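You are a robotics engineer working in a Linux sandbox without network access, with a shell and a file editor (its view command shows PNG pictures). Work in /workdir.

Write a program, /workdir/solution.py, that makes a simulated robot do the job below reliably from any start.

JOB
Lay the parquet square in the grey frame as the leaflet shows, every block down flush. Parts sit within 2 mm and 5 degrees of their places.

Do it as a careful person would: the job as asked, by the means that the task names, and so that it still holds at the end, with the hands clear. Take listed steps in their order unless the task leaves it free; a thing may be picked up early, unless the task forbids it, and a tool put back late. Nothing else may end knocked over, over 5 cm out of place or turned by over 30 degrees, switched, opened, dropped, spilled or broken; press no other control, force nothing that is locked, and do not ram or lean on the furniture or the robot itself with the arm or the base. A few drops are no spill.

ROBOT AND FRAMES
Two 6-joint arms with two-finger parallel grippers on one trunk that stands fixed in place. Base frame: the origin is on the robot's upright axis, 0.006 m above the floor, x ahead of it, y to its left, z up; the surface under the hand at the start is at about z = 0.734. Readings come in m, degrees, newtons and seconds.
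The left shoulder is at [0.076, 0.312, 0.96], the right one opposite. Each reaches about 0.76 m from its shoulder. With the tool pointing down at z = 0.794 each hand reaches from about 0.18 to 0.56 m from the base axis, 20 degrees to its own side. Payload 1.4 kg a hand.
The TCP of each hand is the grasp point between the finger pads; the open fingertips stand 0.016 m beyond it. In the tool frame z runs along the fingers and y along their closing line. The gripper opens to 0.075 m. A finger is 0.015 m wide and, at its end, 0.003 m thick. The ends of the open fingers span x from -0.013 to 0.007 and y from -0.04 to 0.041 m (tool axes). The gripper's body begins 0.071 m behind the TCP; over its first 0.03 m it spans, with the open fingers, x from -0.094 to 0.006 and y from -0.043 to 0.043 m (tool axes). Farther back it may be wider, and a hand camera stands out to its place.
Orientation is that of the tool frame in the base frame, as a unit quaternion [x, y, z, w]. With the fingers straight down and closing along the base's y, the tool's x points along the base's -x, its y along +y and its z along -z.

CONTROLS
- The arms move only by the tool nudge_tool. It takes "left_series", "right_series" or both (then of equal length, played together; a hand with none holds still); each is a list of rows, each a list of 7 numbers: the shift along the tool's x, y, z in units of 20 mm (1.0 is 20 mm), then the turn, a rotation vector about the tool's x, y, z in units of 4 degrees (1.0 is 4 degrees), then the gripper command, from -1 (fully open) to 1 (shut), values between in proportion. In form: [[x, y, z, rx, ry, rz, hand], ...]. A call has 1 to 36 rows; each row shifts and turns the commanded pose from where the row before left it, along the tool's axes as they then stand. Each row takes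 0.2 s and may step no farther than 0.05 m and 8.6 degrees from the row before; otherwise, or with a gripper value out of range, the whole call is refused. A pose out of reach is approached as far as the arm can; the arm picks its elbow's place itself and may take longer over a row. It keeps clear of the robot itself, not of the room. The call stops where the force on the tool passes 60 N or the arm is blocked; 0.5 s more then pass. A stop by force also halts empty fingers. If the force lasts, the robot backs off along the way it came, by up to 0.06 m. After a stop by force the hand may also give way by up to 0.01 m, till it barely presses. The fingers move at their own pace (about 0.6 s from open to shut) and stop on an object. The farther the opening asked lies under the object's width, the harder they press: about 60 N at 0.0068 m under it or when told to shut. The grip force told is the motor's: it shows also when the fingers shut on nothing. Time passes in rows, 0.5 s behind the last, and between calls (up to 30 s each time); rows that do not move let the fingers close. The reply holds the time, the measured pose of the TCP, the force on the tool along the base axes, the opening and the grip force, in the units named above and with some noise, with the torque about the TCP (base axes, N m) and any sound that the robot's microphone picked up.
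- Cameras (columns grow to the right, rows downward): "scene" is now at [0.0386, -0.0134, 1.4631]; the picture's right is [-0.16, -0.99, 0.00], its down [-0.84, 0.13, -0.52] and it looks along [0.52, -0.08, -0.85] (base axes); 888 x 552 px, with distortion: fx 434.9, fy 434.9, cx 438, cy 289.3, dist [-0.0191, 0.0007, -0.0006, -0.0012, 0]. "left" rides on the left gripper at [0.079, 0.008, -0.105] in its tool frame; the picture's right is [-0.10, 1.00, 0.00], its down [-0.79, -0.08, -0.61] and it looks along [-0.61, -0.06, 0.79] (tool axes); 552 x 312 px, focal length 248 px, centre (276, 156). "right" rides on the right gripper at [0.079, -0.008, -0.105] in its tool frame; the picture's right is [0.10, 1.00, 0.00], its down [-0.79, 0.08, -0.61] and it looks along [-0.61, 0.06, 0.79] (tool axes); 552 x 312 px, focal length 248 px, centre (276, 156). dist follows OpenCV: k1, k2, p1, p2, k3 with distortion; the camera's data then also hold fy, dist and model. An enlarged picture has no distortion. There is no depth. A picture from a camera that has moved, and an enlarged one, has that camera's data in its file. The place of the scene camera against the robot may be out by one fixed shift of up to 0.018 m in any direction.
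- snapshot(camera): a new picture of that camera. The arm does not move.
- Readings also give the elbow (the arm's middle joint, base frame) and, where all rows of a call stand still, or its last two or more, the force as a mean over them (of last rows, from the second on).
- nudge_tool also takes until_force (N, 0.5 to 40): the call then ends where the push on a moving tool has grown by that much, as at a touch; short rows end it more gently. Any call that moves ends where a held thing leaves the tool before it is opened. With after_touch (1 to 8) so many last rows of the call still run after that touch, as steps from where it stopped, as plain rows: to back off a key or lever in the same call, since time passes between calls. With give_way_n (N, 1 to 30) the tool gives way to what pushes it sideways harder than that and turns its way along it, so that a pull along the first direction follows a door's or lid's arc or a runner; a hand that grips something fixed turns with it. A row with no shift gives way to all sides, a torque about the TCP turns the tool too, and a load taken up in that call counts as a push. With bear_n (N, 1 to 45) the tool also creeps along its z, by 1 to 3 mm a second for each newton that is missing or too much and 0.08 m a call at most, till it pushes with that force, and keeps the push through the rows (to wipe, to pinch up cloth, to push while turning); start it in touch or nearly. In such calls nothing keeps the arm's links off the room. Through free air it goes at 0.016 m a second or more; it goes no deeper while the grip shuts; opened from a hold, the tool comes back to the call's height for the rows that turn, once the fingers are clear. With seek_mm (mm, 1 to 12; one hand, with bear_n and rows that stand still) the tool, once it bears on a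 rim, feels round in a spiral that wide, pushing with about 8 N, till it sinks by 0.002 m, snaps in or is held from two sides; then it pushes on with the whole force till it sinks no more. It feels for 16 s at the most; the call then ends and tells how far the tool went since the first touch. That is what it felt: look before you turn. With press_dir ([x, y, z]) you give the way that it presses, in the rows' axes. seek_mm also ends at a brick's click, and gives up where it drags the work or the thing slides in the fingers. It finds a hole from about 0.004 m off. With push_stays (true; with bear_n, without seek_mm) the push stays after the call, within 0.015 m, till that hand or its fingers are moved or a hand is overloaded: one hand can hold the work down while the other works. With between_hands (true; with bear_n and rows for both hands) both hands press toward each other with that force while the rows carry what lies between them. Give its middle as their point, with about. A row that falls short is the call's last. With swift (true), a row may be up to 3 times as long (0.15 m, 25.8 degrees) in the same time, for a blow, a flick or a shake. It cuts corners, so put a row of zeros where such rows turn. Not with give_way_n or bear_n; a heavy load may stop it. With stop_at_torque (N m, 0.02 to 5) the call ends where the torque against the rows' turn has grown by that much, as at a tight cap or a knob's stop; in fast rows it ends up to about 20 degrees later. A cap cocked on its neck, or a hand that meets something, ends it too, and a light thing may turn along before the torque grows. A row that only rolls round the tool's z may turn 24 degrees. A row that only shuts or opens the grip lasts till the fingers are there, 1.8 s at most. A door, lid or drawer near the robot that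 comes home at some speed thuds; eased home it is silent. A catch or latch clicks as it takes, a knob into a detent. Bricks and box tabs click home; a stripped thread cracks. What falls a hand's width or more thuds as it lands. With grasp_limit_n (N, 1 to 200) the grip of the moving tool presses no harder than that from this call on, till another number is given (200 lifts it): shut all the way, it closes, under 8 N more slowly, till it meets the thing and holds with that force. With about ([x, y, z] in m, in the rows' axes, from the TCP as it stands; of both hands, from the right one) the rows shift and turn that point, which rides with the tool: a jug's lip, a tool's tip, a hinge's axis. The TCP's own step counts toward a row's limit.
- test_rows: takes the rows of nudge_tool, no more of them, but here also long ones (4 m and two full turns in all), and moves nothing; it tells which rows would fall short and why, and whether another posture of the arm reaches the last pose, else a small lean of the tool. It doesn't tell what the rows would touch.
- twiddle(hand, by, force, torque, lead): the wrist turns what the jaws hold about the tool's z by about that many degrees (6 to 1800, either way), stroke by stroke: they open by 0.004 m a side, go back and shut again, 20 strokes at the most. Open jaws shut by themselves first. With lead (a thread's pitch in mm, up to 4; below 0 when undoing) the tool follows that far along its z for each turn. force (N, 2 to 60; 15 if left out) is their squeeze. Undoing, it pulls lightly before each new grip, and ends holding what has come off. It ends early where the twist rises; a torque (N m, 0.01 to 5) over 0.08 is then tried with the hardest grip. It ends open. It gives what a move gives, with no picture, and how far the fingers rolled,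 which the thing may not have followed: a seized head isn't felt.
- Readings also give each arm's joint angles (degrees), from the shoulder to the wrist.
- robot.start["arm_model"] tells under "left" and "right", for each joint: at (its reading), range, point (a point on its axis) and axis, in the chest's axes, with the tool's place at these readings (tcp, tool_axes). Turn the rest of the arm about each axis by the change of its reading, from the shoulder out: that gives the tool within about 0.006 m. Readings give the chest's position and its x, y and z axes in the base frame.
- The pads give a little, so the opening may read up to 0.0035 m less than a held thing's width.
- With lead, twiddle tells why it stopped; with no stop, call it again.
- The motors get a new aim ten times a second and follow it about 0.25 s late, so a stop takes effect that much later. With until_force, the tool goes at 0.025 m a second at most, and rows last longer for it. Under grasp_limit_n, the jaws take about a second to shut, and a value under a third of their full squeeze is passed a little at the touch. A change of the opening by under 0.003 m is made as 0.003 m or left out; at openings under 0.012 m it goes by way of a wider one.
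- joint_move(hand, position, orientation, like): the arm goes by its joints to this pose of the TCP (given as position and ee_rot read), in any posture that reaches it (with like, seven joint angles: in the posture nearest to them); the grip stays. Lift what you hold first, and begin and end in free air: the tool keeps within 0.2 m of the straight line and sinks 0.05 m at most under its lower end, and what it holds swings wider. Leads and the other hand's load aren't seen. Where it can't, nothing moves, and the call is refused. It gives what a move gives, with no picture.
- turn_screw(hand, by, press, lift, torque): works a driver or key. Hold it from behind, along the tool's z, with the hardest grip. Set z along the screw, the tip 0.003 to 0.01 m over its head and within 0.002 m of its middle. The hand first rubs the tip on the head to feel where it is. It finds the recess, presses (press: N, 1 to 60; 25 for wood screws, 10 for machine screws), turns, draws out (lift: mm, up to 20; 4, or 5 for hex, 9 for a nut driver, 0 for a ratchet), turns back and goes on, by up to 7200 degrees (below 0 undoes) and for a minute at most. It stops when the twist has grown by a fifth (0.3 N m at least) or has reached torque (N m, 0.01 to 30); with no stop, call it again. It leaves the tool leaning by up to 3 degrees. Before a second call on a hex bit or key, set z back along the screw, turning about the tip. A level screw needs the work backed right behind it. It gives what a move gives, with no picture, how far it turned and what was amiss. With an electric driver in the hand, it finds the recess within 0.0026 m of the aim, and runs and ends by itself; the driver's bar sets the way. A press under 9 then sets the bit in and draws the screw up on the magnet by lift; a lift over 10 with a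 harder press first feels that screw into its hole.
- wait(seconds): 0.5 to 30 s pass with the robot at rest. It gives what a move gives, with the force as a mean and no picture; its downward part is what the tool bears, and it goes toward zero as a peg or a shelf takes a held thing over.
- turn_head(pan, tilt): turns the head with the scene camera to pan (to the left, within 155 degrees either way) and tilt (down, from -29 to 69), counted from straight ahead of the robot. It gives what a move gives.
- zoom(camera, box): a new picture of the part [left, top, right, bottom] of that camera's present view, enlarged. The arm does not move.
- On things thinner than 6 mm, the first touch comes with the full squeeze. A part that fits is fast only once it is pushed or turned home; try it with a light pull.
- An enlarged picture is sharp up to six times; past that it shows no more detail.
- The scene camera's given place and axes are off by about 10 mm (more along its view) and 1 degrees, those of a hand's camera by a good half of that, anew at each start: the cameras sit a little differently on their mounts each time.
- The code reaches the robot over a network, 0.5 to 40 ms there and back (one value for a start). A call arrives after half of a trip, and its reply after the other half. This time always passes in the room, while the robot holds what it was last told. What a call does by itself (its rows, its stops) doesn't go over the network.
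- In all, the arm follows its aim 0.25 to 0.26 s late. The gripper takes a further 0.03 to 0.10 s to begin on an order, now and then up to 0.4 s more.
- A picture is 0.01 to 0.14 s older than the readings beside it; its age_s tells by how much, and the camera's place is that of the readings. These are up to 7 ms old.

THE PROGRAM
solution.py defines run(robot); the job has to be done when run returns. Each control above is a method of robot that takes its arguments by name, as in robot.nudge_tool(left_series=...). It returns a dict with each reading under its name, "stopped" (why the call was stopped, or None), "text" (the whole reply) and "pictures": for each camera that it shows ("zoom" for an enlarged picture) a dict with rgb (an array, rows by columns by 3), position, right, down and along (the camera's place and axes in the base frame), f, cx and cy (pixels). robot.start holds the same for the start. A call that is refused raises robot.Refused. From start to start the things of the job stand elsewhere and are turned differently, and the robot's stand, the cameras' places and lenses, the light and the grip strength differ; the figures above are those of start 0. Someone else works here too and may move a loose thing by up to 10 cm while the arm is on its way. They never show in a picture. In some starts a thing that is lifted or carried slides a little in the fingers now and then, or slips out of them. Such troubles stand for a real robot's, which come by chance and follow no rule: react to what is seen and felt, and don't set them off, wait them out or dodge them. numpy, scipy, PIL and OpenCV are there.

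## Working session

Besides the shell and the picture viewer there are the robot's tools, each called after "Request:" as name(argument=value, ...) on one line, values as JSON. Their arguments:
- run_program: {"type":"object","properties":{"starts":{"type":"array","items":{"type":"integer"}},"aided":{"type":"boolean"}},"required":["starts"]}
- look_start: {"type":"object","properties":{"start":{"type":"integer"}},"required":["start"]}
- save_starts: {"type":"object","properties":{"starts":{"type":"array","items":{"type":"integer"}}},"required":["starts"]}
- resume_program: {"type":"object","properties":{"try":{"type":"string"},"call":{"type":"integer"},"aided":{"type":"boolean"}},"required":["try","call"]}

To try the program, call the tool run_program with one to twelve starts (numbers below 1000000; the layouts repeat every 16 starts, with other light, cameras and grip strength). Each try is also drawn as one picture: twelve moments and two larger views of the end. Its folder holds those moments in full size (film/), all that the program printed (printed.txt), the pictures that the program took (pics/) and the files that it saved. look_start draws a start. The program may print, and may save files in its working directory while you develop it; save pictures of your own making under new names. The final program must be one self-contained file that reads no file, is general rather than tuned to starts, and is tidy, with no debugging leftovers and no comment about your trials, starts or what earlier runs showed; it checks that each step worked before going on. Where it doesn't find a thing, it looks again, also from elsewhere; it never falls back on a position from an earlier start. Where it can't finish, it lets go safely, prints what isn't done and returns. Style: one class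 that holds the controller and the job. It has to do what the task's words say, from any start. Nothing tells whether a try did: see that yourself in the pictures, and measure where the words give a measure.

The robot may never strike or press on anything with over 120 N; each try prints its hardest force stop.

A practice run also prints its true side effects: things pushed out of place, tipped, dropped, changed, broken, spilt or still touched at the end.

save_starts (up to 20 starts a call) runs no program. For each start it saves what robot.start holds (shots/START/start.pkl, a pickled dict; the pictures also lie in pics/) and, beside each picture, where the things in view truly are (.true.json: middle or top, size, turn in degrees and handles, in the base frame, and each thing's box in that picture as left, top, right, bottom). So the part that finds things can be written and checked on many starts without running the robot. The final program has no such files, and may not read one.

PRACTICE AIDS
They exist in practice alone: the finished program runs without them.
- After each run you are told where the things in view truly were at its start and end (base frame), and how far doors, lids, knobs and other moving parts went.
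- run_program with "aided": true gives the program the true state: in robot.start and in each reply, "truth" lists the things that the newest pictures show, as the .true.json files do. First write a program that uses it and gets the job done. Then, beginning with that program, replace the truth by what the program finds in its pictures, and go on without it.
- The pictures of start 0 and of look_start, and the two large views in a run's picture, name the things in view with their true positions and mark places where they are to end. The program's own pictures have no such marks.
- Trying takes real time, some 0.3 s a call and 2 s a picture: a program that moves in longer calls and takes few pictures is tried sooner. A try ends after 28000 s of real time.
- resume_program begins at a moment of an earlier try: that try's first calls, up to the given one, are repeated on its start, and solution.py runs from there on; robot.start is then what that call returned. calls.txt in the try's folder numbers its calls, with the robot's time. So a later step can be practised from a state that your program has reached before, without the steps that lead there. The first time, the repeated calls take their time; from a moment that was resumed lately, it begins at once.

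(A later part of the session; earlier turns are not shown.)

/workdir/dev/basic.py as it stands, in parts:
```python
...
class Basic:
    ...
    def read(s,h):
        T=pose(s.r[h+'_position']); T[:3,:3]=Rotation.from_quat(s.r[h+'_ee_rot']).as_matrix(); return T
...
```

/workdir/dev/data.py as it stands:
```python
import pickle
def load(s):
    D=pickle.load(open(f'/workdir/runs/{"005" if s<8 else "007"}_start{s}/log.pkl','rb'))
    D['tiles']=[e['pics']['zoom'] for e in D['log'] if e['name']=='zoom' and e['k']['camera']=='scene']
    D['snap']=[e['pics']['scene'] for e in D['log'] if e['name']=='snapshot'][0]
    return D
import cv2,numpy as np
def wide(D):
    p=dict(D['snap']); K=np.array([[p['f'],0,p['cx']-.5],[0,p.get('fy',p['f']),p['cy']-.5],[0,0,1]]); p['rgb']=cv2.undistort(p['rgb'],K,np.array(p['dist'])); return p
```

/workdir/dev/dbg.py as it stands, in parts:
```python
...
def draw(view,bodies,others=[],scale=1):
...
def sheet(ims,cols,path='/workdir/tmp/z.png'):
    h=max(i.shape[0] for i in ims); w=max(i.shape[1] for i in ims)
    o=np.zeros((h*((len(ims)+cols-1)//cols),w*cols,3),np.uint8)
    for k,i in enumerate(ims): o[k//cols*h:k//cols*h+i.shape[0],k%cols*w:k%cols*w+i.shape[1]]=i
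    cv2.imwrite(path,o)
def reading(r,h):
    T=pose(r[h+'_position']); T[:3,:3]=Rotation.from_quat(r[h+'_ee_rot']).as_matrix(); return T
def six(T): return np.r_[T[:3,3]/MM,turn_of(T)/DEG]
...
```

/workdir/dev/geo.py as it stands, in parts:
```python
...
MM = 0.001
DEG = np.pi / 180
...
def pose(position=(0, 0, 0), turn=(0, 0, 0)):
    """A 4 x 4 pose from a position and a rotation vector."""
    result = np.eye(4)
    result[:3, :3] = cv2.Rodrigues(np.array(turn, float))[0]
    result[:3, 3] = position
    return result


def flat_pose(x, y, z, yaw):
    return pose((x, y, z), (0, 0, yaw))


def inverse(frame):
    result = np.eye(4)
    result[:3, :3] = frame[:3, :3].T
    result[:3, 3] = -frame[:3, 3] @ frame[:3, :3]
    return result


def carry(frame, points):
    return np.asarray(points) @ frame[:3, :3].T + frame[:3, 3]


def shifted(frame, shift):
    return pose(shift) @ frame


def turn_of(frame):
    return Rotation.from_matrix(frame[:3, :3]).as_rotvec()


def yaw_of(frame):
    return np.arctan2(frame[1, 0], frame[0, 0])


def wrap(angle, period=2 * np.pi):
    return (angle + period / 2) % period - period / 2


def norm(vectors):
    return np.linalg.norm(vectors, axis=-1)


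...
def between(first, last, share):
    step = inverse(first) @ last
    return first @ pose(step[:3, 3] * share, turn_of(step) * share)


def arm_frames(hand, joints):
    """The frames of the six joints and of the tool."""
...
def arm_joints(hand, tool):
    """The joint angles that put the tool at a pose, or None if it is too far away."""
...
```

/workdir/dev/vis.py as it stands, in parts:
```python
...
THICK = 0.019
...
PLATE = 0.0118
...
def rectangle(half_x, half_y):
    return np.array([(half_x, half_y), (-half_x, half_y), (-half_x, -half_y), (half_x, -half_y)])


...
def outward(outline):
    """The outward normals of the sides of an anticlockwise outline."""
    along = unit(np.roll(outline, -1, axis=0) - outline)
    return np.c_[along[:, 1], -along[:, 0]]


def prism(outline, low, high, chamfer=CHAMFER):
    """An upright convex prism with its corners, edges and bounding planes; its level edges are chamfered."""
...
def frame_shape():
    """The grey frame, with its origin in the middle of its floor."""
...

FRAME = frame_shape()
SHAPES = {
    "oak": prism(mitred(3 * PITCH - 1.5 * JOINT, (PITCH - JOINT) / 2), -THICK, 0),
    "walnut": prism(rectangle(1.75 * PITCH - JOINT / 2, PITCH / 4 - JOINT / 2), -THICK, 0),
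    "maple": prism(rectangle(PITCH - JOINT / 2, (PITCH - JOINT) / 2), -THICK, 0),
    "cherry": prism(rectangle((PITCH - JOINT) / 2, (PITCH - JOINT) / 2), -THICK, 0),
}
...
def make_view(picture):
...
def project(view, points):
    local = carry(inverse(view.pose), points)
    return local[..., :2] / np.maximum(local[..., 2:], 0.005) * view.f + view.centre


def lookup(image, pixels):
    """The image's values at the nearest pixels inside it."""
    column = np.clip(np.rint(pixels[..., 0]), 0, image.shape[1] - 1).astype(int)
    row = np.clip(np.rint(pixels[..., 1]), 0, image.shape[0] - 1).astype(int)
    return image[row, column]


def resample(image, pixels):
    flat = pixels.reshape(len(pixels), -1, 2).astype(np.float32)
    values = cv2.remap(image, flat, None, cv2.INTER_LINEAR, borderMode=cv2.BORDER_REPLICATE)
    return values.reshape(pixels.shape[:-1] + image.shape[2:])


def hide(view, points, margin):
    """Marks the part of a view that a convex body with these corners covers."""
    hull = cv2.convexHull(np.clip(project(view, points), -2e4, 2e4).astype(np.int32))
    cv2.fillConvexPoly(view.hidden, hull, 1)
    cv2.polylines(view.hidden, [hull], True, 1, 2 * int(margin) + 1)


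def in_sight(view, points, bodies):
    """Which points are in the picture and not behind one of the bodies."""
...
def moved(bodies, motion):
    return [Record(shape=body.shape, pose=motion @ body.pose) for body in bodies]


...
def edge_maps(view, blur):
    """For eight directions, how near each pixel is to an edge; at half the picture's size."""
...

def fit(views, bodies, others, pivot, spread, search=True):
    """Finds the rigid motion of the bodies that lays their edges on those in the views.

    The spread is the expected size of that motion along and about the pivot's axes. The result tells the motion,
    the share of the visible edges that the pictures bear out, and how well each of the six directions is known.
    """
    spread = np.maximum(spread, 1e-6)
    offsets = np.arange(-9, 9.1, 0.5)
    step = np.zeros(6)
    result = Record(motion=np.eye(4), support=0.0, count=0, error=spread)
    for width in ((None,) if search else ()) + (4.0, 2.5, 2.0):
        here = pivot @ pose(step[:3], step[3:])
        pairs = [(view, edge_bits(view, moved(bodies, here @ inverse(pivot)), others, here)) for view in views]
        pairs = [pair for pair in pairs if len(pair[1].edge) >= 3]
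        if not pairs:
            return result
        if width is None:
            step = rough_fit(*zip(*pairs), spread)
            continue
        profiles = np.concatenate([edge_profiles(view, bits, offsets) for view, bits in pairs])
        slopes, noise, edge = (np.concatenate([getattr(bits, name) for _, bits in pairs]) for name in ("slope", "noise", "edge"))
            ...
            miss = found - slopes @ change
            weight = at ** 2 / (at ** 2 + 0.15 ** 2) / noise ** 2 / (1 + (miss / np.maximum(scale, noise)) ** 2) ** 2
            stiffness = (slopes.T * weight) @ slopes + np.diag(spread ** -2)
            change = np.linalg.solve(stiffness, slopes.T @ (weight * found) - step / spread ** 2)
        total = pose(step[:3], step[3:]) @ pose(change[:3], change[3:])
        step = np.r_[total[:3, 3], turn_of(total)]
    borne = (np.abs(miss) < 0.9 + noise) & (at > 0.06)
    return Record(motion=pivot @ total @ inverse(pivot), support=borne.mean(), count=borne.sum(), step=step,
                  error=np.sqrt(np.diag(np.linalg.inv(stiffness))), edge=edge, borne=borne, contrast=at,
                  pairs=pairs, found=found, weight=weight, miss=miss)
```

View /workdir/tmp/z.png

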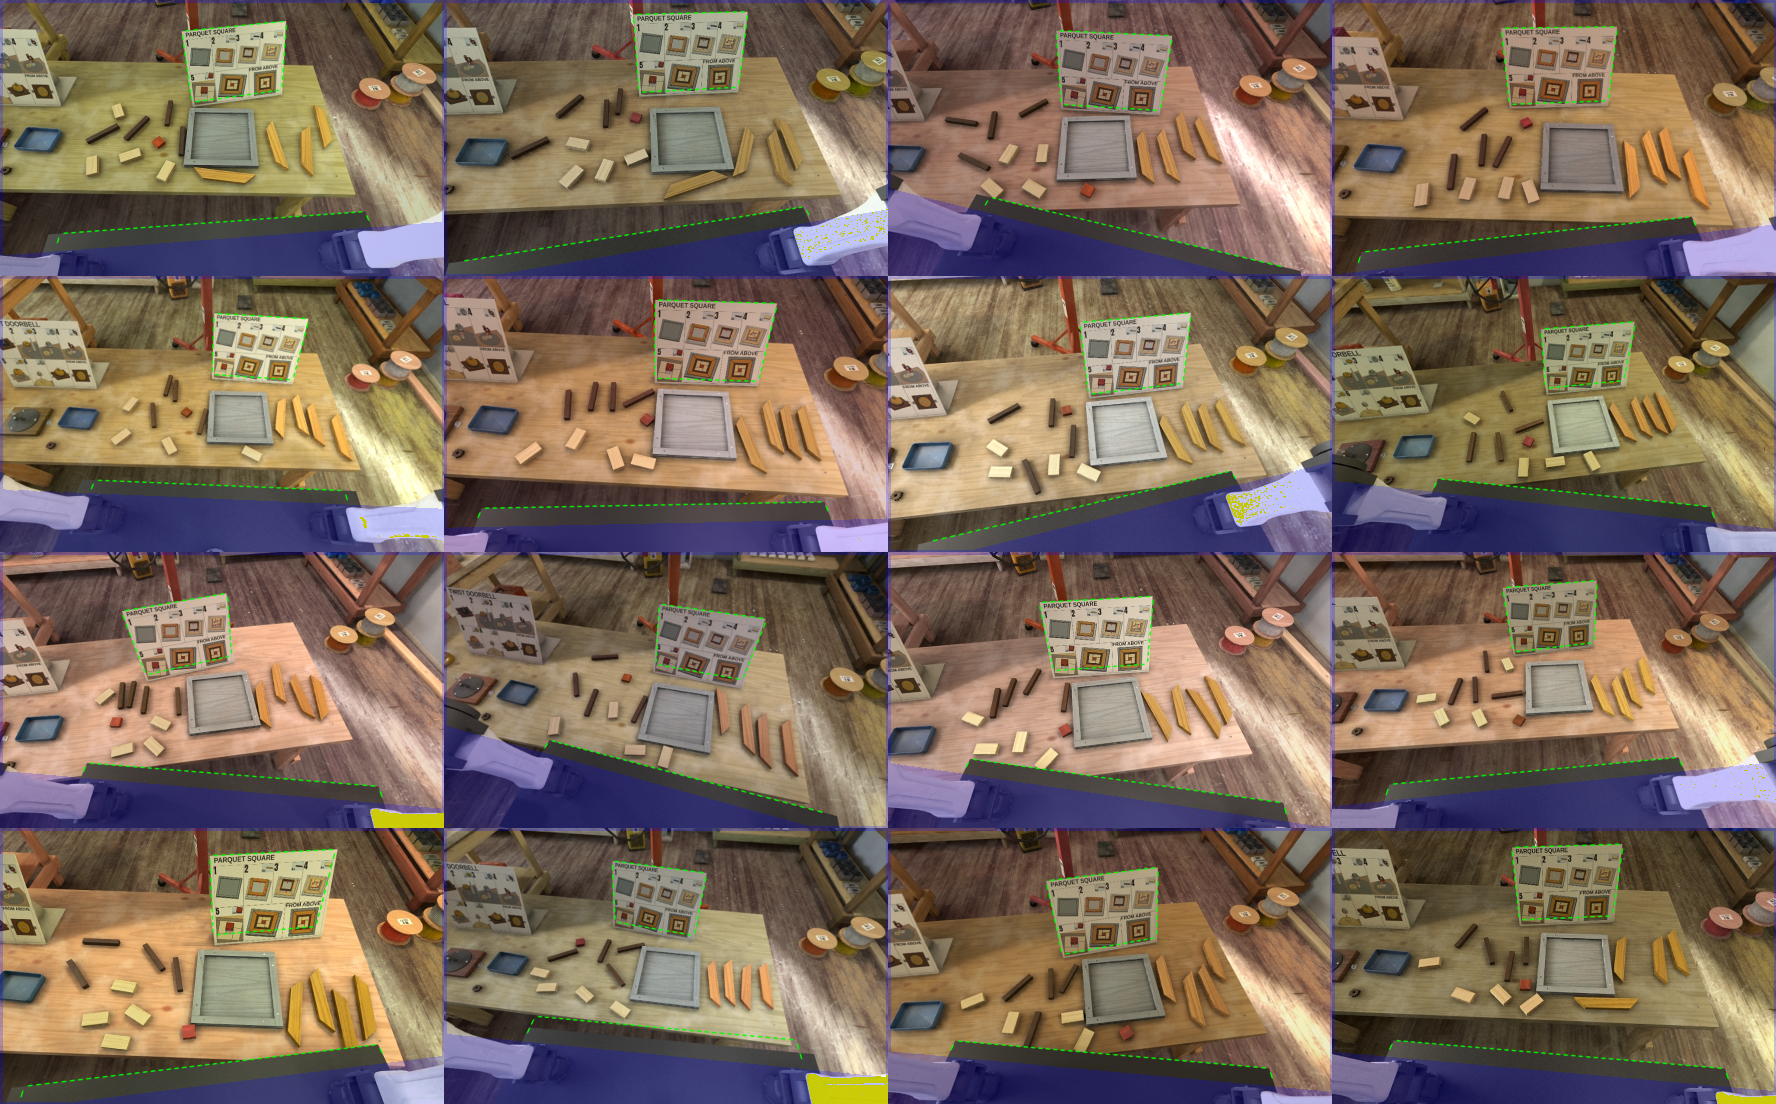

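```bash
cd /workdir && python3 - <<'E'
import re
s=open('dev/vis.py').read()
s=s.replace('''def fit(views, bodies, others, pivot, spread, search=True):
    """Finds the rigid motion of the bodies that lays their edges on those in the views.

    The spread is the expected size of that motion along and about the pivot's axes. The result tells the motion,
    the share of the visible edges that the pictures bear out, and how well each of the six directions is known.
    """''','''def fit(sights, pivot, spread, search=True):
    """Finds the one rigid motion that lays the edges of bodies on those in pictures.

    Each sight is a view, the bodies in it that move, and others that may hide them. The spread is the expected size
    of the motion along and about the pivot's axes. The result tells the motion, the share of the visible edges that
    the pictures bear out, and how well each of the six directions is known.
    """''')
s=s.replace("others, here)) for view in views]","others, here)) for view, bodies, others in sights]")
s=s.replace("error=np.sqrt(np.diag(np.linalg.inv(stiffness))), edge","error=np.sqrt(np.diag(np.linalg.inv(stiffness))), covariance=np.linalg.inv(stiffness), edge")
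s=s.replace('''FRAME = frame_shape()
''','''def board(outline, depth):
    """A prism of which only the outline of the top is looked for."""
    shape = prism(outline, -depth, 0, 0)
    return Record(outline=outline, corners=shape.corners, edges=shape.edges[:4], bevels=shape.bevels[:4], hulls=shape.hulls)


FRAME = frame_shape()
LEAFLET = board(rectangle(0.1485, 0.21) + (0.1485, 0), 0.004)
LEAFLET_LEAN = pose(turn=(0, -62 * DEG, 0))
SHOULDERS = Record(shape=board(rectangle(0.155, 0.4), 0.04), pose=pose((0, 0, 0.902)))
''')
s+='''

def spread_of(shift, lift, lean, turn):
    """The expected errors of a nearly level pose, from millimetres and degrees."""
    return np.array([shift * MM, shift * MM, lift * MM, lean * DEG, lean * DEG, turn * DEG])


def locate(views, body, others, spread, search=True):
    """Fits one body; the result also holds its shape and its new pose."""
    result = fit([(view, [body], others) for view in views], body.pose, spread, search)
    result.shape, result.pose = body.shape, result.motion @ body.pose
    return result
'''
open('dev/vis.py','w').write(s)
E
cat > dev/find.py <<'E'
from vis import *

CELL = 0.002
SYMMETRY = {"oak": 1, "walnut": 2, "maple": 2, "cherry": 4}


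def plan_edges(views, area, z, blur):
    """Maps of the edges that the views show on a level plane, for eight directions, indexed by y and x."""
    xs, ys = (low + (np.arange(2 * int((high - low) / CELL)) - 0.5) * CELL / 2 for low, high in zip(*area))
    points = np.stack(np.meshgrid(xs, ys, [z]), axis=-1)[:, :, 0]
    maps = np.zeros((8, len(ys) // 2, len(xs) // 2), np.float32)
    for view in views:
        rows, columns = np.nonzero(lookup(view.hidden, project(view, points[::8, ::8])) == 0)
        if len(rows) < 20:
            continue
        top, left = 4 * max(rows.min() - 1, 0), 4 * max(columns.min() - 1, 0)
        pixels = project(view, points[2 * top:8 * rows.max() + 8, 2 * left:8 * columns.max() + 8])
        part = edge_maps(Record(image=resample(view.image, pixels), hidden=lookup(view.hidden, pixels), maps={}), blur)
        window = maps[:, top:top + part.shape[1], left:left + part.shape[2]]
        np.maximum(window, part, out=window)
    return maps


def outline_maps(views, area, z, depth, blur):
    """For sixteen outward directions, the signs of the side of an upright body whose top lies at height z."""
    top, foot = (plan_edges(views, area, height, blur) for height in (z, z - depth))
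    rows, columns = np.indices(top.shape[1:])
    eye = (views[0].pose[:2, 3] - area[0]) / CELL
    maps = []
    for k, angle in enumerate(np.arange(16) * np.pi / 8):
        facing = (eye[0] - columns) * np.cos(angle) + (eye[1] - rows) * np.sin(angle) > 0
        maps.append(np.where(facing, 0.4 * top[k % 8] + 0.6 * foot[k % 8], top[k % 8]))
    return np.array(maps)


def proposals(maps, area, z, outlines, symmetry, count):
    """The level poses at which the outlines best match the maps."""
    reach = max(norm(outline).max() for outline in outlines)
    pad = int(reach / CELL) + 2
    height, width = maps.shape[1:]
    padded = np.pad(maps, ((0, 0), (pad, pad), (pad, pad)))
    best, best_yaw = np.zeros((2, height, width), np.float32)
    for yaw in np.linspace(0, 2 * np.pi / symmetry, int(np.pi * reach / CELL / symmetry) + 1, endpoint=False):
        score = 0
        for outline in outlines:
            corners = outline @ flat_pose(0, 0, 0, yaw)[:2, :2].T
            for first, last, normal in zip(corners, np.roll(corners, -1, axis=0), outward(corners)):
                layer = padded[int(np.rint(np.arctan2(normal[1], normal[0]) * 8 / np.pi)) % 16]
                shares = np.linspace(0.2, 0.8, int(np.clip(norm(last - first) / 0.012, 2, 5)))
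                cells = np.rint((first + shares[:, None] * (last - first)) / CELL).astype(int) + pad
                score = score + np.sqrt(sum(layer[y:y + height, x:x + width] for x, y in cells))
        best_yaw[score > best] = yaw
        best = np.maximum(best, score)
    rows, columns = np.nonzero((best == cv2.dilate(best, np.ones((11, 11), np.uint8))) & (best > 0))
    return [flat_pose(*(area[0] + CELL * np.array([columns[k], rows[k]])), z, best_yaw[rows[k], columns[k]])
            for k in np.argsort(-best[rows, columns])[:count]]


def face_colours(views, body, others, grow):
    """Log colours on a body's top face, or around it where the outline is grown."""
    outline = body.shape.outline
    ring = np.concatenate([np.linspace(a + grow * n, b + grow * n, 16)[4:-4] for a, b, n in zip(outline, np.roll(outline, -1, axis=0), outward(outline))])
    points = carry(body.pose, np.c_[ring, np.zeros(len(ring))])
    view = min(views, key=lambda view: norm(project(view, body.pose[:3, 3]) / view.hidden.shape[::-1] - 0.5))
    return np.log(resample(cv2.blur(view.image, (3, 3)), project(view, points)[:, None])[:, 0] + 8)[in_sight(view, points, others)]


def find_leaflet(view, frame):
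    best = None
    for across, turn in itertools.product((-0.08, 0, 0.08), (-6, 6)):
        foot = frame.pose @ flat_pose(0.21, across, -PLATE, turn * DEG)
        guess = Record(shape=LEAFLET, pose=foot @ LEAFLET_LEAN)
        found = fit([(view, [guess], [])], foot, spread_of(28, 0.5, 0.1, 5))
        if best is None or found.support > best.support:
            best = Record(shape=LEAFLET, pose=found.motion @ guess.pose, support=found.support)
    return best
E
cat > tmp/k2.py <<'E'
import sys,time; sys.path.insert(0,'dev')
from dbg import *
from find import *
from data import *
FR=pickle.load(open('tmp/frames.pkl','rb')); AL=pickle.load(open('tmp/align.pkl','rb')); out=[]; ims=[]
for s in range(16):
    D=load(s); vs=[make_view(p) for p in D['tiles']]; w=make_view(wide(D)); t=time.time()
    F=FR[s]; G=flat_pose(*F[:3,3],yaw_of(F))
    for v in vs+[w]: v.pose=G@inverse(F)@v.pose
    frame=Record(shape=FRAME,pose=G); z=G[2,3]-PLATE+THICK
    lf=find_leaflet(w,frame); sh_=locate([w],SHOULDERS,[],spread_of(10,10,.1,1))
    for v in vs:
        for b in (lf,sh_): hide(v,carry(b.pose,b.shape.corners[:4]),3)
        hide(v,carry(G,FRAME.corners[:4]*.97),0)
    area=np.array([[.12,G[1,3]-.6],[.85,G[1,3]+.75]])
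    maps=outline_maps(vs,area,z,THICK,4); C=[]
    for k,sh in SHAPES.items():
        for n,P in enumerate(proposals(maps,area,z,[sh.outline],SYMMETRY[k],25)):
            r=locate(vs,Record(shape=sh,pose=P),[frame],spread_of(4,.5,.1,3))
            if r.support>.4:
                C.append(Record(s=s,kind=k,n=n,pose=r.pose,shape=sh,rel=inverse(G)@r.pose,support=r.support,count=r.count,edge=r.edge,borne=r.borne,contrast=r.contrast,inner=face_colours(vs,r,[],-.005),outer=face_colours(vs,r,[],.018)))
    tr=[t_ for t_ in D['truth'] if t_['name'].split()[0] in SHAPES]; A=AL[s]; pr=[]
    for t_ in tr:
        c=[c for c in C if c.kind==t_['name'].split()[0] and norm((A@c.pose)[:2,3]-t_['centre'][:2])<.003]
        if c: pr.append((max(c,key=lambda c:c.support-.003*c.n),t_))
        else: print('miss',t_)
    for c in C: c.best=any(c is d for d,_ in pr); c.over=any(cv2.intersectConvexConvex(*[(carry(b.pose,b.shape.corners[:4])[:,:2]/MM).astype(np.float32) for b in (c,d)])[0]>50 for d,_ in pr)
    print(s,len(pr),'leaf %.2f'%lf.support,six(inverse(G)@lf.pose)[:2].round(),'sh %.2f'%sh_.support,'minsup %.2f'%min(c.support for c,_ in pr),'rank',[max([c.n for c,_ in pr if c.kind==k],default=-1) for k in SHAPES],'false',[round(float(max([c.support for c in C if c.kind==k and not c.over],default=0)),2) for k in SHAPES],round(time.time()-t,1))
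    out+=C; ims.append(draw(w,[lf,sh_]+[c for c in C if not c.over and c.support>.65],scale=.5))
pickle.dump(out,open('tmp/cands2.pkl','wb')); sheet(ims,4)
E
python3 tmp/k2.py
```

```text
0 13 leaf 0.69 [216. -75.] sh 0.92 minsup 0.88 rank [3, 3, 3, 0] false [0.0, 0.83, 0.65, 0.59] 3.8
1 13 leaf 0.76 [240. -27.] sh 0.93 minsup 0.86 rank [3, 3, 3, 0] false [0.0, 0.7, 0.64, 0.57] 4.0
2 13 leaf 0.85 [174. -59.] sh 0.90 minsup 0.96 rank [3, 3, 3, 0] false [0.43, 0.92, 0.73, 0.53] 3.9
3 13 leaf 0.78 [252.  72.] sh 0.96 minsup 0.95 rank [3, 3, 3, 0] false [0.0, 0.66, 0.56, 0.64] 3.8
4 13 leaf 0.75 [235. -75.] sh 0.90 minsup 0.83 rank [3, 3, 3, 0] false [0.0, 0.96, 0.52, 0.67] 3.6
5 13 leaf 0.85 [187. -56.] sh 0.98 minsup 0.96 rank [3, 3, 3, 0] false [0.0, 0.95, 0.52, 0.7] 3.8
6 13 leaf 0.83 [190. -94.] sh 0.90 minsup 0.92 rank [3, 3, 3, 0] false [0.53, 0.86, 0.58, 0.56] 4.1
7 13 leaf 0.76 [206. -38.] sh 0.86 minsup 0.97 rank [3, 5, 3, 0] false [0.0, 0.86, 0.69, 0.43] 3.7
8 13 leaf 0.83 [193. 111.] sh 0.89 minsup 0.96 rank [3, 3, 4, 0] false [0.0, 0.93, 0.54, 0.6] 3.7
9 13 leaf 0.81 [215. -57.] sh 0.89 minsup 0.93 rank [3, 3, 3, 0] false [0.63, 0.67, 0.76, 0.54] 3.8
10 13 leaf 0.82 [193.   2.] sh 0.92 minsup 0.97 rank [3, 3, 3, 0] false [0.0, 0.71, 0.54, 0.5] 4.2
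11 13 leaf 0.76 [234. -14.] sh 0.91 minsup 0.95 rank [3, 3, 3, 0] false [0.77, 0.75, 0.62, 0.69] 4.2
12 13 leaf 0.79 [ 207. -126.] sh 0.92 minsup 0.88 rank [3, 3, 3, 0] false [0.42, 0.48, 0.45, 0.57] 4.1
13 13 leaf 0.89 [251. 103.] sh 0.86 minsup 0.95 rank [3, 3, 3, 0] false [0.53, 0.69, 0.62, 0.57] 4.1
14 13 leaf 0.76 [202.  11.] sh 0.90 minsup 0.85 rank [3, 5, 3, 0] false [0.0, 0.82, 0.68, 0.56] 4.1
15 13 leaf 0.84 [226.  23.] sh 0.96 minsup 0.85 rank [3, 3, 3, 0] false [0.52, 0.74, 0.71, 0.68] 4.4
```

```bash
cd /workdir && cat > tmp/k3.py <<'E'
import sys,time; sys.path.insert(0,'dev')
from dbg import *
C=pickle.load(open('tmp/cands2.pkl','rb'))
def feat(c):
    if len(c.inner)<8 or len(c.outer)<8: return None
    i=np.median(c.inner,0); o=np.median(c.outer,0); d=i-o
    sides=[c.borne[(c.edge%4==k)&(c.edge<8)] for k in range(4)]
    con=[np.mean((c.contrast*c.borne)[(c.edge%4==k)&(c.edge<8)]) for k in range(4) if len(sides[k])]
    return [c.support,min(x.mean() for x in sides if len(x)),len(con),min(con),np.mean(con),d.mean(),d[0]-d[1],d[1]-d[2],i[0]-i[1],i[1]-i[2],np.mean(np.abs(c.inner-i)),np.median(np.abs(c.outer-o).mean(1))]
print('sup minside nsides mincon meancon dL dRG dGB RG GB inspread outspread')
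for k in SHAPES:
    T=np.array([feat(c) for c in C if c.kind==k and c.best]); print(k); print(' min',T.min(0)); print(' max',T.max(0))
    Fa=sorted([c for c in C if c.kind==k and not c.over and feat(c)],key=lambda c:-c.support)[:7]
    for c in Fa: print('    ',np.array(feat(c)),c.s,c.rel[:2,3])
E
python3 tmp/k3.py
```

```text
sup minside nsides mincon meancon dL dRG dGB RG GB inspread outspread
oak
 min [ 0.9   0.78  3.    0.22  0.41 -0.41 -0.02  0.02  0.19  0.24  0.02  0.03]
 max [1.   1.   4.   0.74 0.93 0.56 0.28 0.76 0.41 1.13 0.07 0.42]
     [ 0.77  0.2   4.    0.05  0.12 -0.01  0.06  0.06  0.29  0.25  0.16  0.12] 11 [-0.29 -0.21]
     [ 0.63  0.15  4.    0.04  0.31 -0.2  -0.09 -0.07  0.13  0.19  0.38  0.06] 9 [ 0.01 -0.15]
     [ 0.53  0.    4.    0.    0.24 -0.24 -0.24 -0.17  0.07  0.24  0.18  0.02] 13 [ 0.   -0.16]
     [ 0.53  0.    4.    0.    0.21  0.14 -0.02  0.02  0.15  0.26  0.1   0.36] 6 [-0.03  0.16]
     [ 0.52  0.    4.    0.    0.41  0.18 -0.   -0.01  0.1   0.31  0.08  0.22] 15 [-0.22  0.26]
     [ 0.46  0.    4.    0.    0.28  0.2  -0.02 -0.53  0.12  0.36  0.12  0.2 ] 15 [-0.22 -0.09]
     [ 0.45  0.    4.    0.    0.28  0.04 -0.   -0.    0.13  0.4   0.16  0.54] 15 [-0.22  0.06]
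walnut
 min [ 0.85  0.5   3.    0.21  0.52 -0.83 -0.05 -0.27  0.18  0.1   0.02  0.03]
 max [ 1.    1.    4.    0.96  1.06 -0.24  0.23  0.24  0.48  0.48  0.06  0.42]
     [ 0.96  1.    2.    0.24  0.63  0.12 -0.15 -0.29  0.02  0.12  0.01  0.22] 4 [-0.08  0.13]
     [ 0.93  1.    2.    0.08  0.9  -0.3   0.01 -0.07  0.27  0.16  0.53  0.14] 8 [-0.03 -0.14]
     [ 0.92  0.5   4.    0.03  0.64 -0.47 -0.01 -0.25  0.29  0.15  0.27  0.11] 2 [-0.03 -0.15]
     [ 0.89  0.87  3.    0.11  0.34 -0.12  0.01  0.04  0.19  0.52  0.14  0.05] 4 [-0.07 -0.14]
     [ 0.89  0.    4.    0.    0.63 -0.48 -0.05 -0.25  0.27  0.16  0.26  0.1 ] 2 [-0.07 -0.15]
     [ 0.86  0.    4.    0.    0.43 -0.15  0.01  0.    0.15  0.29  0.2   0.09] 6 [0.15 0.07]
     [ 0.86  0.    4.    0.    0.42  0.25 -0.11 -0.28  0.02  0.25  0.02  0.25] 7 [ 0.25 -0.29]
maple
 min [ 0.83  0.6   4.    0.33  0.48  0.12 -0.23 -0.2   0.06  0.17  0.01  0.03]
 max [1.   1.   4.   0.71 1.23 0.74 0.06 0.14 0.23 0.49 0.06 0.26]
     [ 0.76  0.    4.    0.    0.28  0.   -0.04  0.01  0.14  0.26  0.04  0.06] 9 [ 0.16 -0.11]
     [ 0.73  0.19  4.    0.02  0.33 -0.18  0.03 -0.    0.3   0.17  0.09  0.05] 2 [-0.03  0.16]
     [ 0.71  0.    4.    0.    0.33 -0.12 -0.01 -0.    0.13  0.37  0.12  0.19] 15 [0.   0.16]
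     [ 0.69  0.    4.    0.    0.25  0.19 -0.11 -0.24  0.02  0.27  0.1   0.21] 7 [ 0.22 -0.28]
     [ 0.68  0.6   4.    0.06  0.33 -0.45  0.21  0.37  0.7   0.72  0.19  0.39] 14 [ 0.25 -0.62]
     [ 0.67  0.36  4.    0.04  0.6  -0.67  0.01 -0.17  0.11  0.32  0.2   0.11] 7 [-0.16  0.06]
     [ 0.65  0.    3.    0.    0.25 -0.09 -0.   -0.04  0.07  0.5   0.16  0.18] 0 [0.07 0.18]
cherry
 min [ 0.85  0.5   4.    0.33  0.49 -0.6   0.3  -0.43  0.56  0.02  0.02  0.06]
 max [ 1.    1.    4.    0.83  0.91 -0.1   0.73  0.29  0.98  0.7   0.04  0.17]
     [0.7  0.   4.   0.   0.19 0.02 0.   0.   0.28 0.06 0.04 0.09] 5 [-0.27 -0.01]
     [ 0.69  0.75  3.    0.06  0.18 -0.04  0.   -0.19  0.28  0.27  0.25  0.16] 11 [-0.1  -0.15]
     [ 0.68  0.5   3.    0.03  0.4  -0.2   0.02 -0.29  0.16  0.42  0.13  0.15] 15 [ 0.09 -0.15]
     [ 0.67  0.33  4.    0.02  0.48 -0.28  0.05  0.05  0.15  0.45  0.11  0.22] 4 [-0.33  0.69]
     [ 0.64  0.5   3.    0.06  0.1  -0.06  0.    0.03  0.27  0.3   0.06  0.18] 3 [-0.26  0.16]
     [ 0.62  0.33  4.    0.04  0.26  0.09 -0.02 -0.    0.14  0.31  0.12  0.08] 15 [-0.26 -0.41]
     [ 0.6   0.25  4.    0.02  0.21 -0.   -0.05 -0.03  0.27  0.19  0.06  0.09] 8 [ 0.06 -0.22]
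```

```bash
cd /workdir
python3 - <<'E'
s=open('/workdir/dev/find.py').read()
s+='''

def find_frame(views):
    area = np.array([(0.2, -0.55), (0.8, 0.55)])
    outlines = [rectangle(half, half) for half in (FRAME_OUTER, FRAME_INNER)]
    finds = []
    for z in (0.76, 0.73, 0.79):
        for guess in proposals(outline_maps(views, area, z, 0, 8), area, z - RAIL, outlines, 4, 2):
            guess = flat_pose(*guess[:3, 3], wrap(yaw_of(guess), np.pi / 2))
            finds.append(locate(views, Record(shape=FRAME, pose=guess), [], spread_of(8, 12, 1, 1.5)))
    return max(finds, key=lambda found: found.support, default=None)


def likeness(views, kind, found, others):
    """How much a fitted body looks like a block of that kind; above 0.5 it is one."""
    top, around = (face_colours(views, found, others, grow) for grow in (-0.005, 0.018))
    if found.support < 0.6 or min(len(top), len(around)) < 8:
        return 0.0
    sides = [(found.contrast * found.borne)[(found.edge % 4 == k) & (found.edge < 8)] for k in range(4)]
    sides = [side.mean() for side in sides if len(side)]
    colour = np.median(top, axis=0)
    red, green, blue = colour - np.median(around, axis=0)
    tint = {"oak": red - blue + 0.15, "walnut": -green - 0.08, "maple": green + 0.15, "cherry": red - green - 0.12}[kind]
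    if len(sides) < 3 or tint < 0 or colour[0] - colour[2] < 0.08:
        return 0.0
    return found.support + min(*sides, 0.3) * 2 - 3 * np.abs(top - colour).mean() - 0.3


def footprint(body):
    """The outline of a body as seen from above."""
    return cv2.convexHull(carry(body.pose, body.shape.corners)[:, :2].astype(np.float32))[:, 0].astype(float)


def apart(first, second):
    """The gap between two convex outlines, below 0 where they overlap."""
    return max(np.einsum("ijk,jk->ij", b[:, None] - a, outward(a)).min(axis=0).max() for a, b in ((first, second), (second, first)))
'''
open('/workdir/dev/find.py','w').write(s)
E
cat > dev/arm.py <<'E'
from find import *

# What is unknown about an arm, with its expected size: for each joint an offset, a scale error, a sag under load, an error
# that holds only near the present posture, and backlash; then the misplacement of the arm's base and of its tool.
UNKNOWNS = np.array([np.full(6, 2.5 * DEG), np.full(6, 0.01), np.array([0, 0.2, 0.3, 1, 1, 0]) * DEG,
                     np.array([0.1, 0.1, 0.12, 0.15, 0.15, 0.15]) * DEG, np.array([0.2, 0.05, 0.05, 0.15, 0.15, 0.2]) * DEG,
                     spread_of(15, 20, 0.3, 1.2), spread_of(2, 2, 1, 1)])
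LOCAL, BACKLASH = 3, 4
MID_JOINTS = np.array([0, 30, 90, 50, 0, 0]) * DEG
MID_BENCH = pose((0.4, 0, 0.75))
SLACK = np.array([0.45, 0.9, 0.55, 0.55, 0.65, 0.55]) * DEG


def joint_errors(errors, joints):
    wrist = 1.5 * np.sin(joints[1:4].sum())
    elbow = 4.8 * np.sin(joints[1:3].sum() - 0.24) + wrist
    loads = np.array([0, 7.8 * np.sin(joints[1]) + elbow - 8, elbow - 4, wrist, 0.45 * np.sin(joints[4]), 0])
    return errors[0] + errors[1] * (joints - MID_JOINTS) + errors[2] * loads + errors[LOCAL]


def end_errors(errors):
    return MID_BENCH @ pose(errors[5, :3], errors[5, 3:]) @ inverse(MID_BENCH), pose(errors[6, :3], errors[6, 3:])


def true_tool(hand, errors, joints):
    base, tool = end_errors(errors)
    return base @ arm_frames(hand, joints + joint_errors(errors, joints))[-1] @ tool


def joints_for(arm, tool):
    """The joint readings at which the tool truly is at this pose, or None if the arm can't get there."""
    bent = arm_joints(arm.hand, arm.from_map @ tool @ arm.from_tool)
    if bent is None:
        return None
    joints = bent - joint_errors(arm.errors, bent - joint_errors(arm.errors, bent))
    return joints if np.all((joints > JOINT_LOW) & (joints < JOINT_HIGH)) else None


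def strain(arm, tool):
    """How awkward a pose is for the arm: 0 when easy, 1 or more near its limits, infinite past them."""
    joints = joints_for(arm, tool)
    if joints is None:
        return np.inf
    both = np.array([joints, joints + arm.errors[0]])
    spare = (np.minimum(both - JOINT_LOW, JOINT_HIGH - both).min(axis=0) / DEG - (3, 3, 22, 3, 3, 3)) / (10, 10, 25, 10, 10, 10)
    return np.sum(np.clip(1 - spare, 0, 1) ** 2) * 1.5 if spare.min() > 0 else np.inf


def difference(first, second):
    return np.r_[first[:3, 3] - second[:3, 3], turn_of(first @ inverse(second))]


def grid(xs, ys, zs, radius):
    return np.c_[box(xs, ys, zs), np.full(len(xs) * len(ys) * len(zs), radius * MM)]


# Balls that cover the gripper, as x, y, z and radius: one finger; the palm, the camera and the wrist.
FINGER_BALLS = np.concatenate([grid(np.linspace(back, 7, count), (0, thick), (z,), 0) for back, count, thick, z in
                               ((-4, 4, 3, 16), (-9, 5, 4, 11), (-13, 6, 5, 6), (-18, 6, 6, 0), (-29, 7, 8, -11), (-50, 7, 17, -34))])
BODY_BALLS = np.r_[grid(range(-85, 1, 17), (-36, -12, 12, 36), (-80,), 22), grid((70, 90), (-20, 0, 20), (-108, -130), 24),
                   grid((-44,), (0,), (-120, -170, -220), 60)]


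def gripper_balls(tool, gap):
    fingers = [(FINGER_BALLS + (0, gap / 2, 0, 0)) * (1, side, 1, 1) for side in (-1, 1)]
    balls = np.concatenate(fingers + [BODY_BALLS])
    return np.c_[carry(tool, balls[:, :3]), balls[:, 3]]


def block_balls(block):
    points = np.linspace(*block.shape.edges[4:8].transpose(1, 0, 2), 8).reshape(-1, 3)
    return np.c_[carry(block.pose, points), np.full(len(points), CHAMFER)]


def clearance(balls, bodies):
    gaps = [np.inf]
    for body in bodies:
        local = carry(inverse(body.pose), balls[:, :3])
        gaps += [((local @ hull[:, :3].T - hull[:, 3]).max(axis=1) - balls[:, 3]).min() for hull in body.shape.hulls]
    return min(gaps)


def lowest(balls):
    return (balls[:, 2] - balls[:, 3]).min()


def fingertips(heading, pitch, roll=0.0):
    """The tool's pose with its lowest fingertip corner at the origin, pointing down and, by the pitch, along the heading."""
    return (pose((0, 0, 5.5 * MM * abs(np.sin(pitch))), (0, 0, heading)) @ pose(turn=(roll, 0, 0))
            @ pose(turn=(0, np.pi - pitch, 0)) @ pose((-1.5 * MM, 0, -16 * MM)))


def width_of(block):
    return 2 * block.shape.outline[0, 1]


def placed(block, where):
    return Record(shape=block.shape, pose=where)
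E
cat > dev/job.py <<'E'
from arm import *

# Where the blocks of one side lie in the frame, in the leaflet's order; the other sides follow by quarter turns.
PATTERN = {"oak": (0, 2.5), "walnut": (-0.25, 1.75), "maple": (0.5, 1), "cherry": (0, 0)}
COUNTS = {"oak": 4, "walnut": 4, "maple": 4, "cherry": 1}
GRIP_DEPTH = 9 * MM


class Parquet:
    """Controls the two arms and lays the parquet square."""

    def __init__(self, robot):
        self.robot = robot
        self.reading = robot.start
        self.arms = [self.new_arm(hand) for hand in SIDE]
        self.scene_fix = np.eye(4)
        self.frame = self.leaflet = self.shoulders = self.bench = None
        self.blocks = []

    # Moving the arms.

    def new_arm(self, hand):
        joints = self.read_joints(hand)
        return Record(hand=hand, plan=joints, aim=joints, way=np.zeros(6), slack=SLACK.copy(), gap=FULL_GAP, parked=False,
                      errors=0 * UNKNOWNS, doubt=np.eye(UNKNOWNS.size), looked_from=joints, from_map=np.eye(4),
                      from_tool=np.eye(4), camera=None, block=None, hold=None)

    def read_tool(self, hand):
        tool = pose(self.reading[hand + "_position"])
        tool[:3, :3] = Rotation.from_quat(self.reading[hand + "_ee_rot"]).as_matrix()
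        return tool

    def read_joints(self, hand):
        joints = arm_joints(hand, self.read_tool(hand))
        if joints is None:
            return (np.delete(self.reading[hand + "_joint angles"], 2) - (0, 0, 0, 0, 90, 0)) * DEG
        return joints

    def read_gap(self, arm):
        return self.reading[arm.hand + "_finger_gap"]

    def joints(self, arm):
        return self.read_joints(arm.hand) + arm.errors[BACKLASH] * arm.way

    def tool(self, arm):
        return true_tool(arm.hand, arm.errors, self.joints(arm))

    def drive(self, arm, path, free=True):
        """Takes the joints along a path, aiming each ahead by its slack, which is what friction holds it back."""
        rows = []
        last = arm_frames(arm.hand, arm.aim)[-1]
        for joints in path:
            moving = np.abs(joints - arm.plan) > 0.002 * DEG
            arm.way = np.where(moving, np.sign(joints - arm.plan), arm.way)
            arm.plan, arm.aim = joints, joints + arm.way * arm.slack
            aim = arm_frames(arm.hand, arm.aim)[-1]
            step = difference(aim, last)
            count = int(max(norm(step[:3]) / 0.045, norm(step[3:]) / (8 * DEG))) + 1
            for left in range(count, 0, -1):
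                step = inverse(last) @ between(last, aim, 1 / left)
                rows.append(np.r_[step[:3, 3] / 0.02, turn_of(step) / (4 * DEG), 1 - 2 * arm.gap / FULL_GAP].tolist())
                last = last @ step
        for first in range(0, len(rows), 36):
            self.reading = self.robot.nudge_tool(**{arm.hand + "_series": rows[first:first + 36]})
            if self.reading["stopped"]:
                arm.plan = arm.aim = self.read_joints(arm.hand)
                return False
        if free:
            miss = self.joints(arm) - arm.plan
            arm.plan, arm.aim = arm.plan + miss, arm.aim + miss
        return True

    def line(self, arm, start, tool, pace):
        """The joints along a straight way; the first step is a tiny one that takes up the slack."""
        step = difference(tool, start)
        count = int(max(norm(step[:3]), 0.2 * norm(step[3:])) / pace) + 1
        shares = np.r_[0.1, np.arange(count) + 1] / count
        return [joints_for(arm, between(start, tool, share)) for share in shares]

    def glide(self, arm, tools, pace=4 * MM, free=True):
        """Moves the tool along straight lines through these poses."""
        starts = [true_tool(arm.hand, arm.errors, arm.plan)] + tools
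        path = [joints for start, tool in zip(starts, tools) for joints in self.line(arm, start, tool, pace)]
        return all(joints is not None for joints in path) and self.drive(arm, path, free)

    def settle(self, arm, tool, within):
        """Brings the tool to a pose in free air and corrects what the readings show is left."""
        for _ in range(4):
            miss = difference(tool, self.tool(arm))
            if norm(miss * (1, 1, 0.4, 0.05, 0.05, 0.08)) < within:
                break
            if not self.glide(arm, [tool]):
                return False
        return True

    def balls(self, arm, tool):
        balls = gripper_balls(tool, max(arm.gap, self.read_gap(arm)))
        return np.r_[balls, block_balls(placed(arm.block, tool @ arm.hold))] if arm.block else balls

    def walls(self, arm):
        """The tall things that the hand has to keep away from."""
        return [self.leaflet] + moved([SHOULDERS], inverse(arm.from_map))

    def swing(self, arm, first, last):
        """The joints on a way between two postures that starts and ends gently."""
        travel = norm(true_tool(arm.hand, arm.errors, last)[:3, 3] - true_tool(arm.hand, arm.errors, first)[:3, 3])
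        count = int(max(np.abs(last - first).max() / (4.5 * DEG), travel / 0.022)) + 1
        return [first + (last - first) * np.sin(k / count * np.pi / 2) ** 2 for k in range(1, count + 1)]

    def route(self, arm, stops):
        """A path through these poses that keeps their height, and how clear of the walls it stays."""
        ends = [joints_for(arm, stop) for stop in stops]
        if any(joints is None for joints in ends):
            return None, -np.inf
        path, room = [], np.inf
        heights = [lowest(self.balls(arm, stop)) for stop in stops]
        for k in range(len(stops) - 1):
            steps = self.swing(arm, ends[k], ends[k + 1])
            for joints, height in zip(steps, np.linspace(heights[k], heights[k + 1], len(steps) + 1)[1:]):
                tool = true_tool(arm.hand, arm.errors, joints)
                tool = shifted(tool, UP * (height - lowest(self.balls(arm, tool))))
                level = joints_for(arm, tool)
                path.append(joints if level is None else level)
                room = min(room, clearance(self.balls(arm, tool), self.walls(arm)))
        return path, room

    def raised(self, arm, tool, height):
        """The pose lifted till all of the hand is that high, or as nearly as the arm can."""
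        lift = max(height - lowest(self.balls(arm, tool)), 0)
        lifted = (shifted(tool, UP * lift * share) for share in (1, 0.8, 0.6, 0.4, 0.2))
        return next((high for high in lifted if joints_for(arm, high) is not None), tool)

    def carry_height(self):
        tops = [carry(block.pose, block.shape.corners)[:, 2].max() for block in self.lying()]
        return max(tops + [self.frame.pose[2, 3] + THICK]) + 0.018

    def travel(self, arm, tool):
        """Takes the hand over everything on the bench, round the walls and down to a pose."""
        for other in self.arms:
            if other is not arm:
                self.park(other)
        if arm.parked:
            self.drive(arm, self.swing(arm, arm.plan, READY * (SIDE[arm.hand], 1, 1, 1, 1, 1)))
            arm.parked = False
        start = true_tool(arm.hand, arm.errors, arm.plan)
        first, last = (self.raised(arm, end, self.carry_height()) for end in (start, tool))
        best, best_room = None, -np.inf
        for out, back in DETOURS:
            path, room = self.route(arm, [first, shifted(first, (out, 0, 0)), shifted(last, (back, 0, 0)), last])
            if room > best_room + 2 * MM:
                best, best_room = path, room
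            if room > 0.02:
                break
        if best_room < 0:
            return False
        path = self.line(arm, start, first, 0.012) + best + self.line(arm, last, tool, 0.01)
        return self.drive(arm, [joints for joints in path if joints is not None])

    def park(self, arm):
        """Swings the arm out to its side, where the scene camera sees past it."""
        if arm.parked:
            return
        side = (SIDE[arm.hand], 1, 1, 1, 1, 1)
        if self.frame:
            self.rise(arm)
            self.travel_alone(arm, true_tool(arm.hand, arm.errors, READY * side))
        self.drive(arm, self.swing(arm, arm.plan, PARKED * side))
        arm.parked = True

    def grip(self, arm, gap):
        arm.gap = gap
        return self.drive(arm, [arm.plan] * 2, free=False)
E
```

```text
(no output)
```

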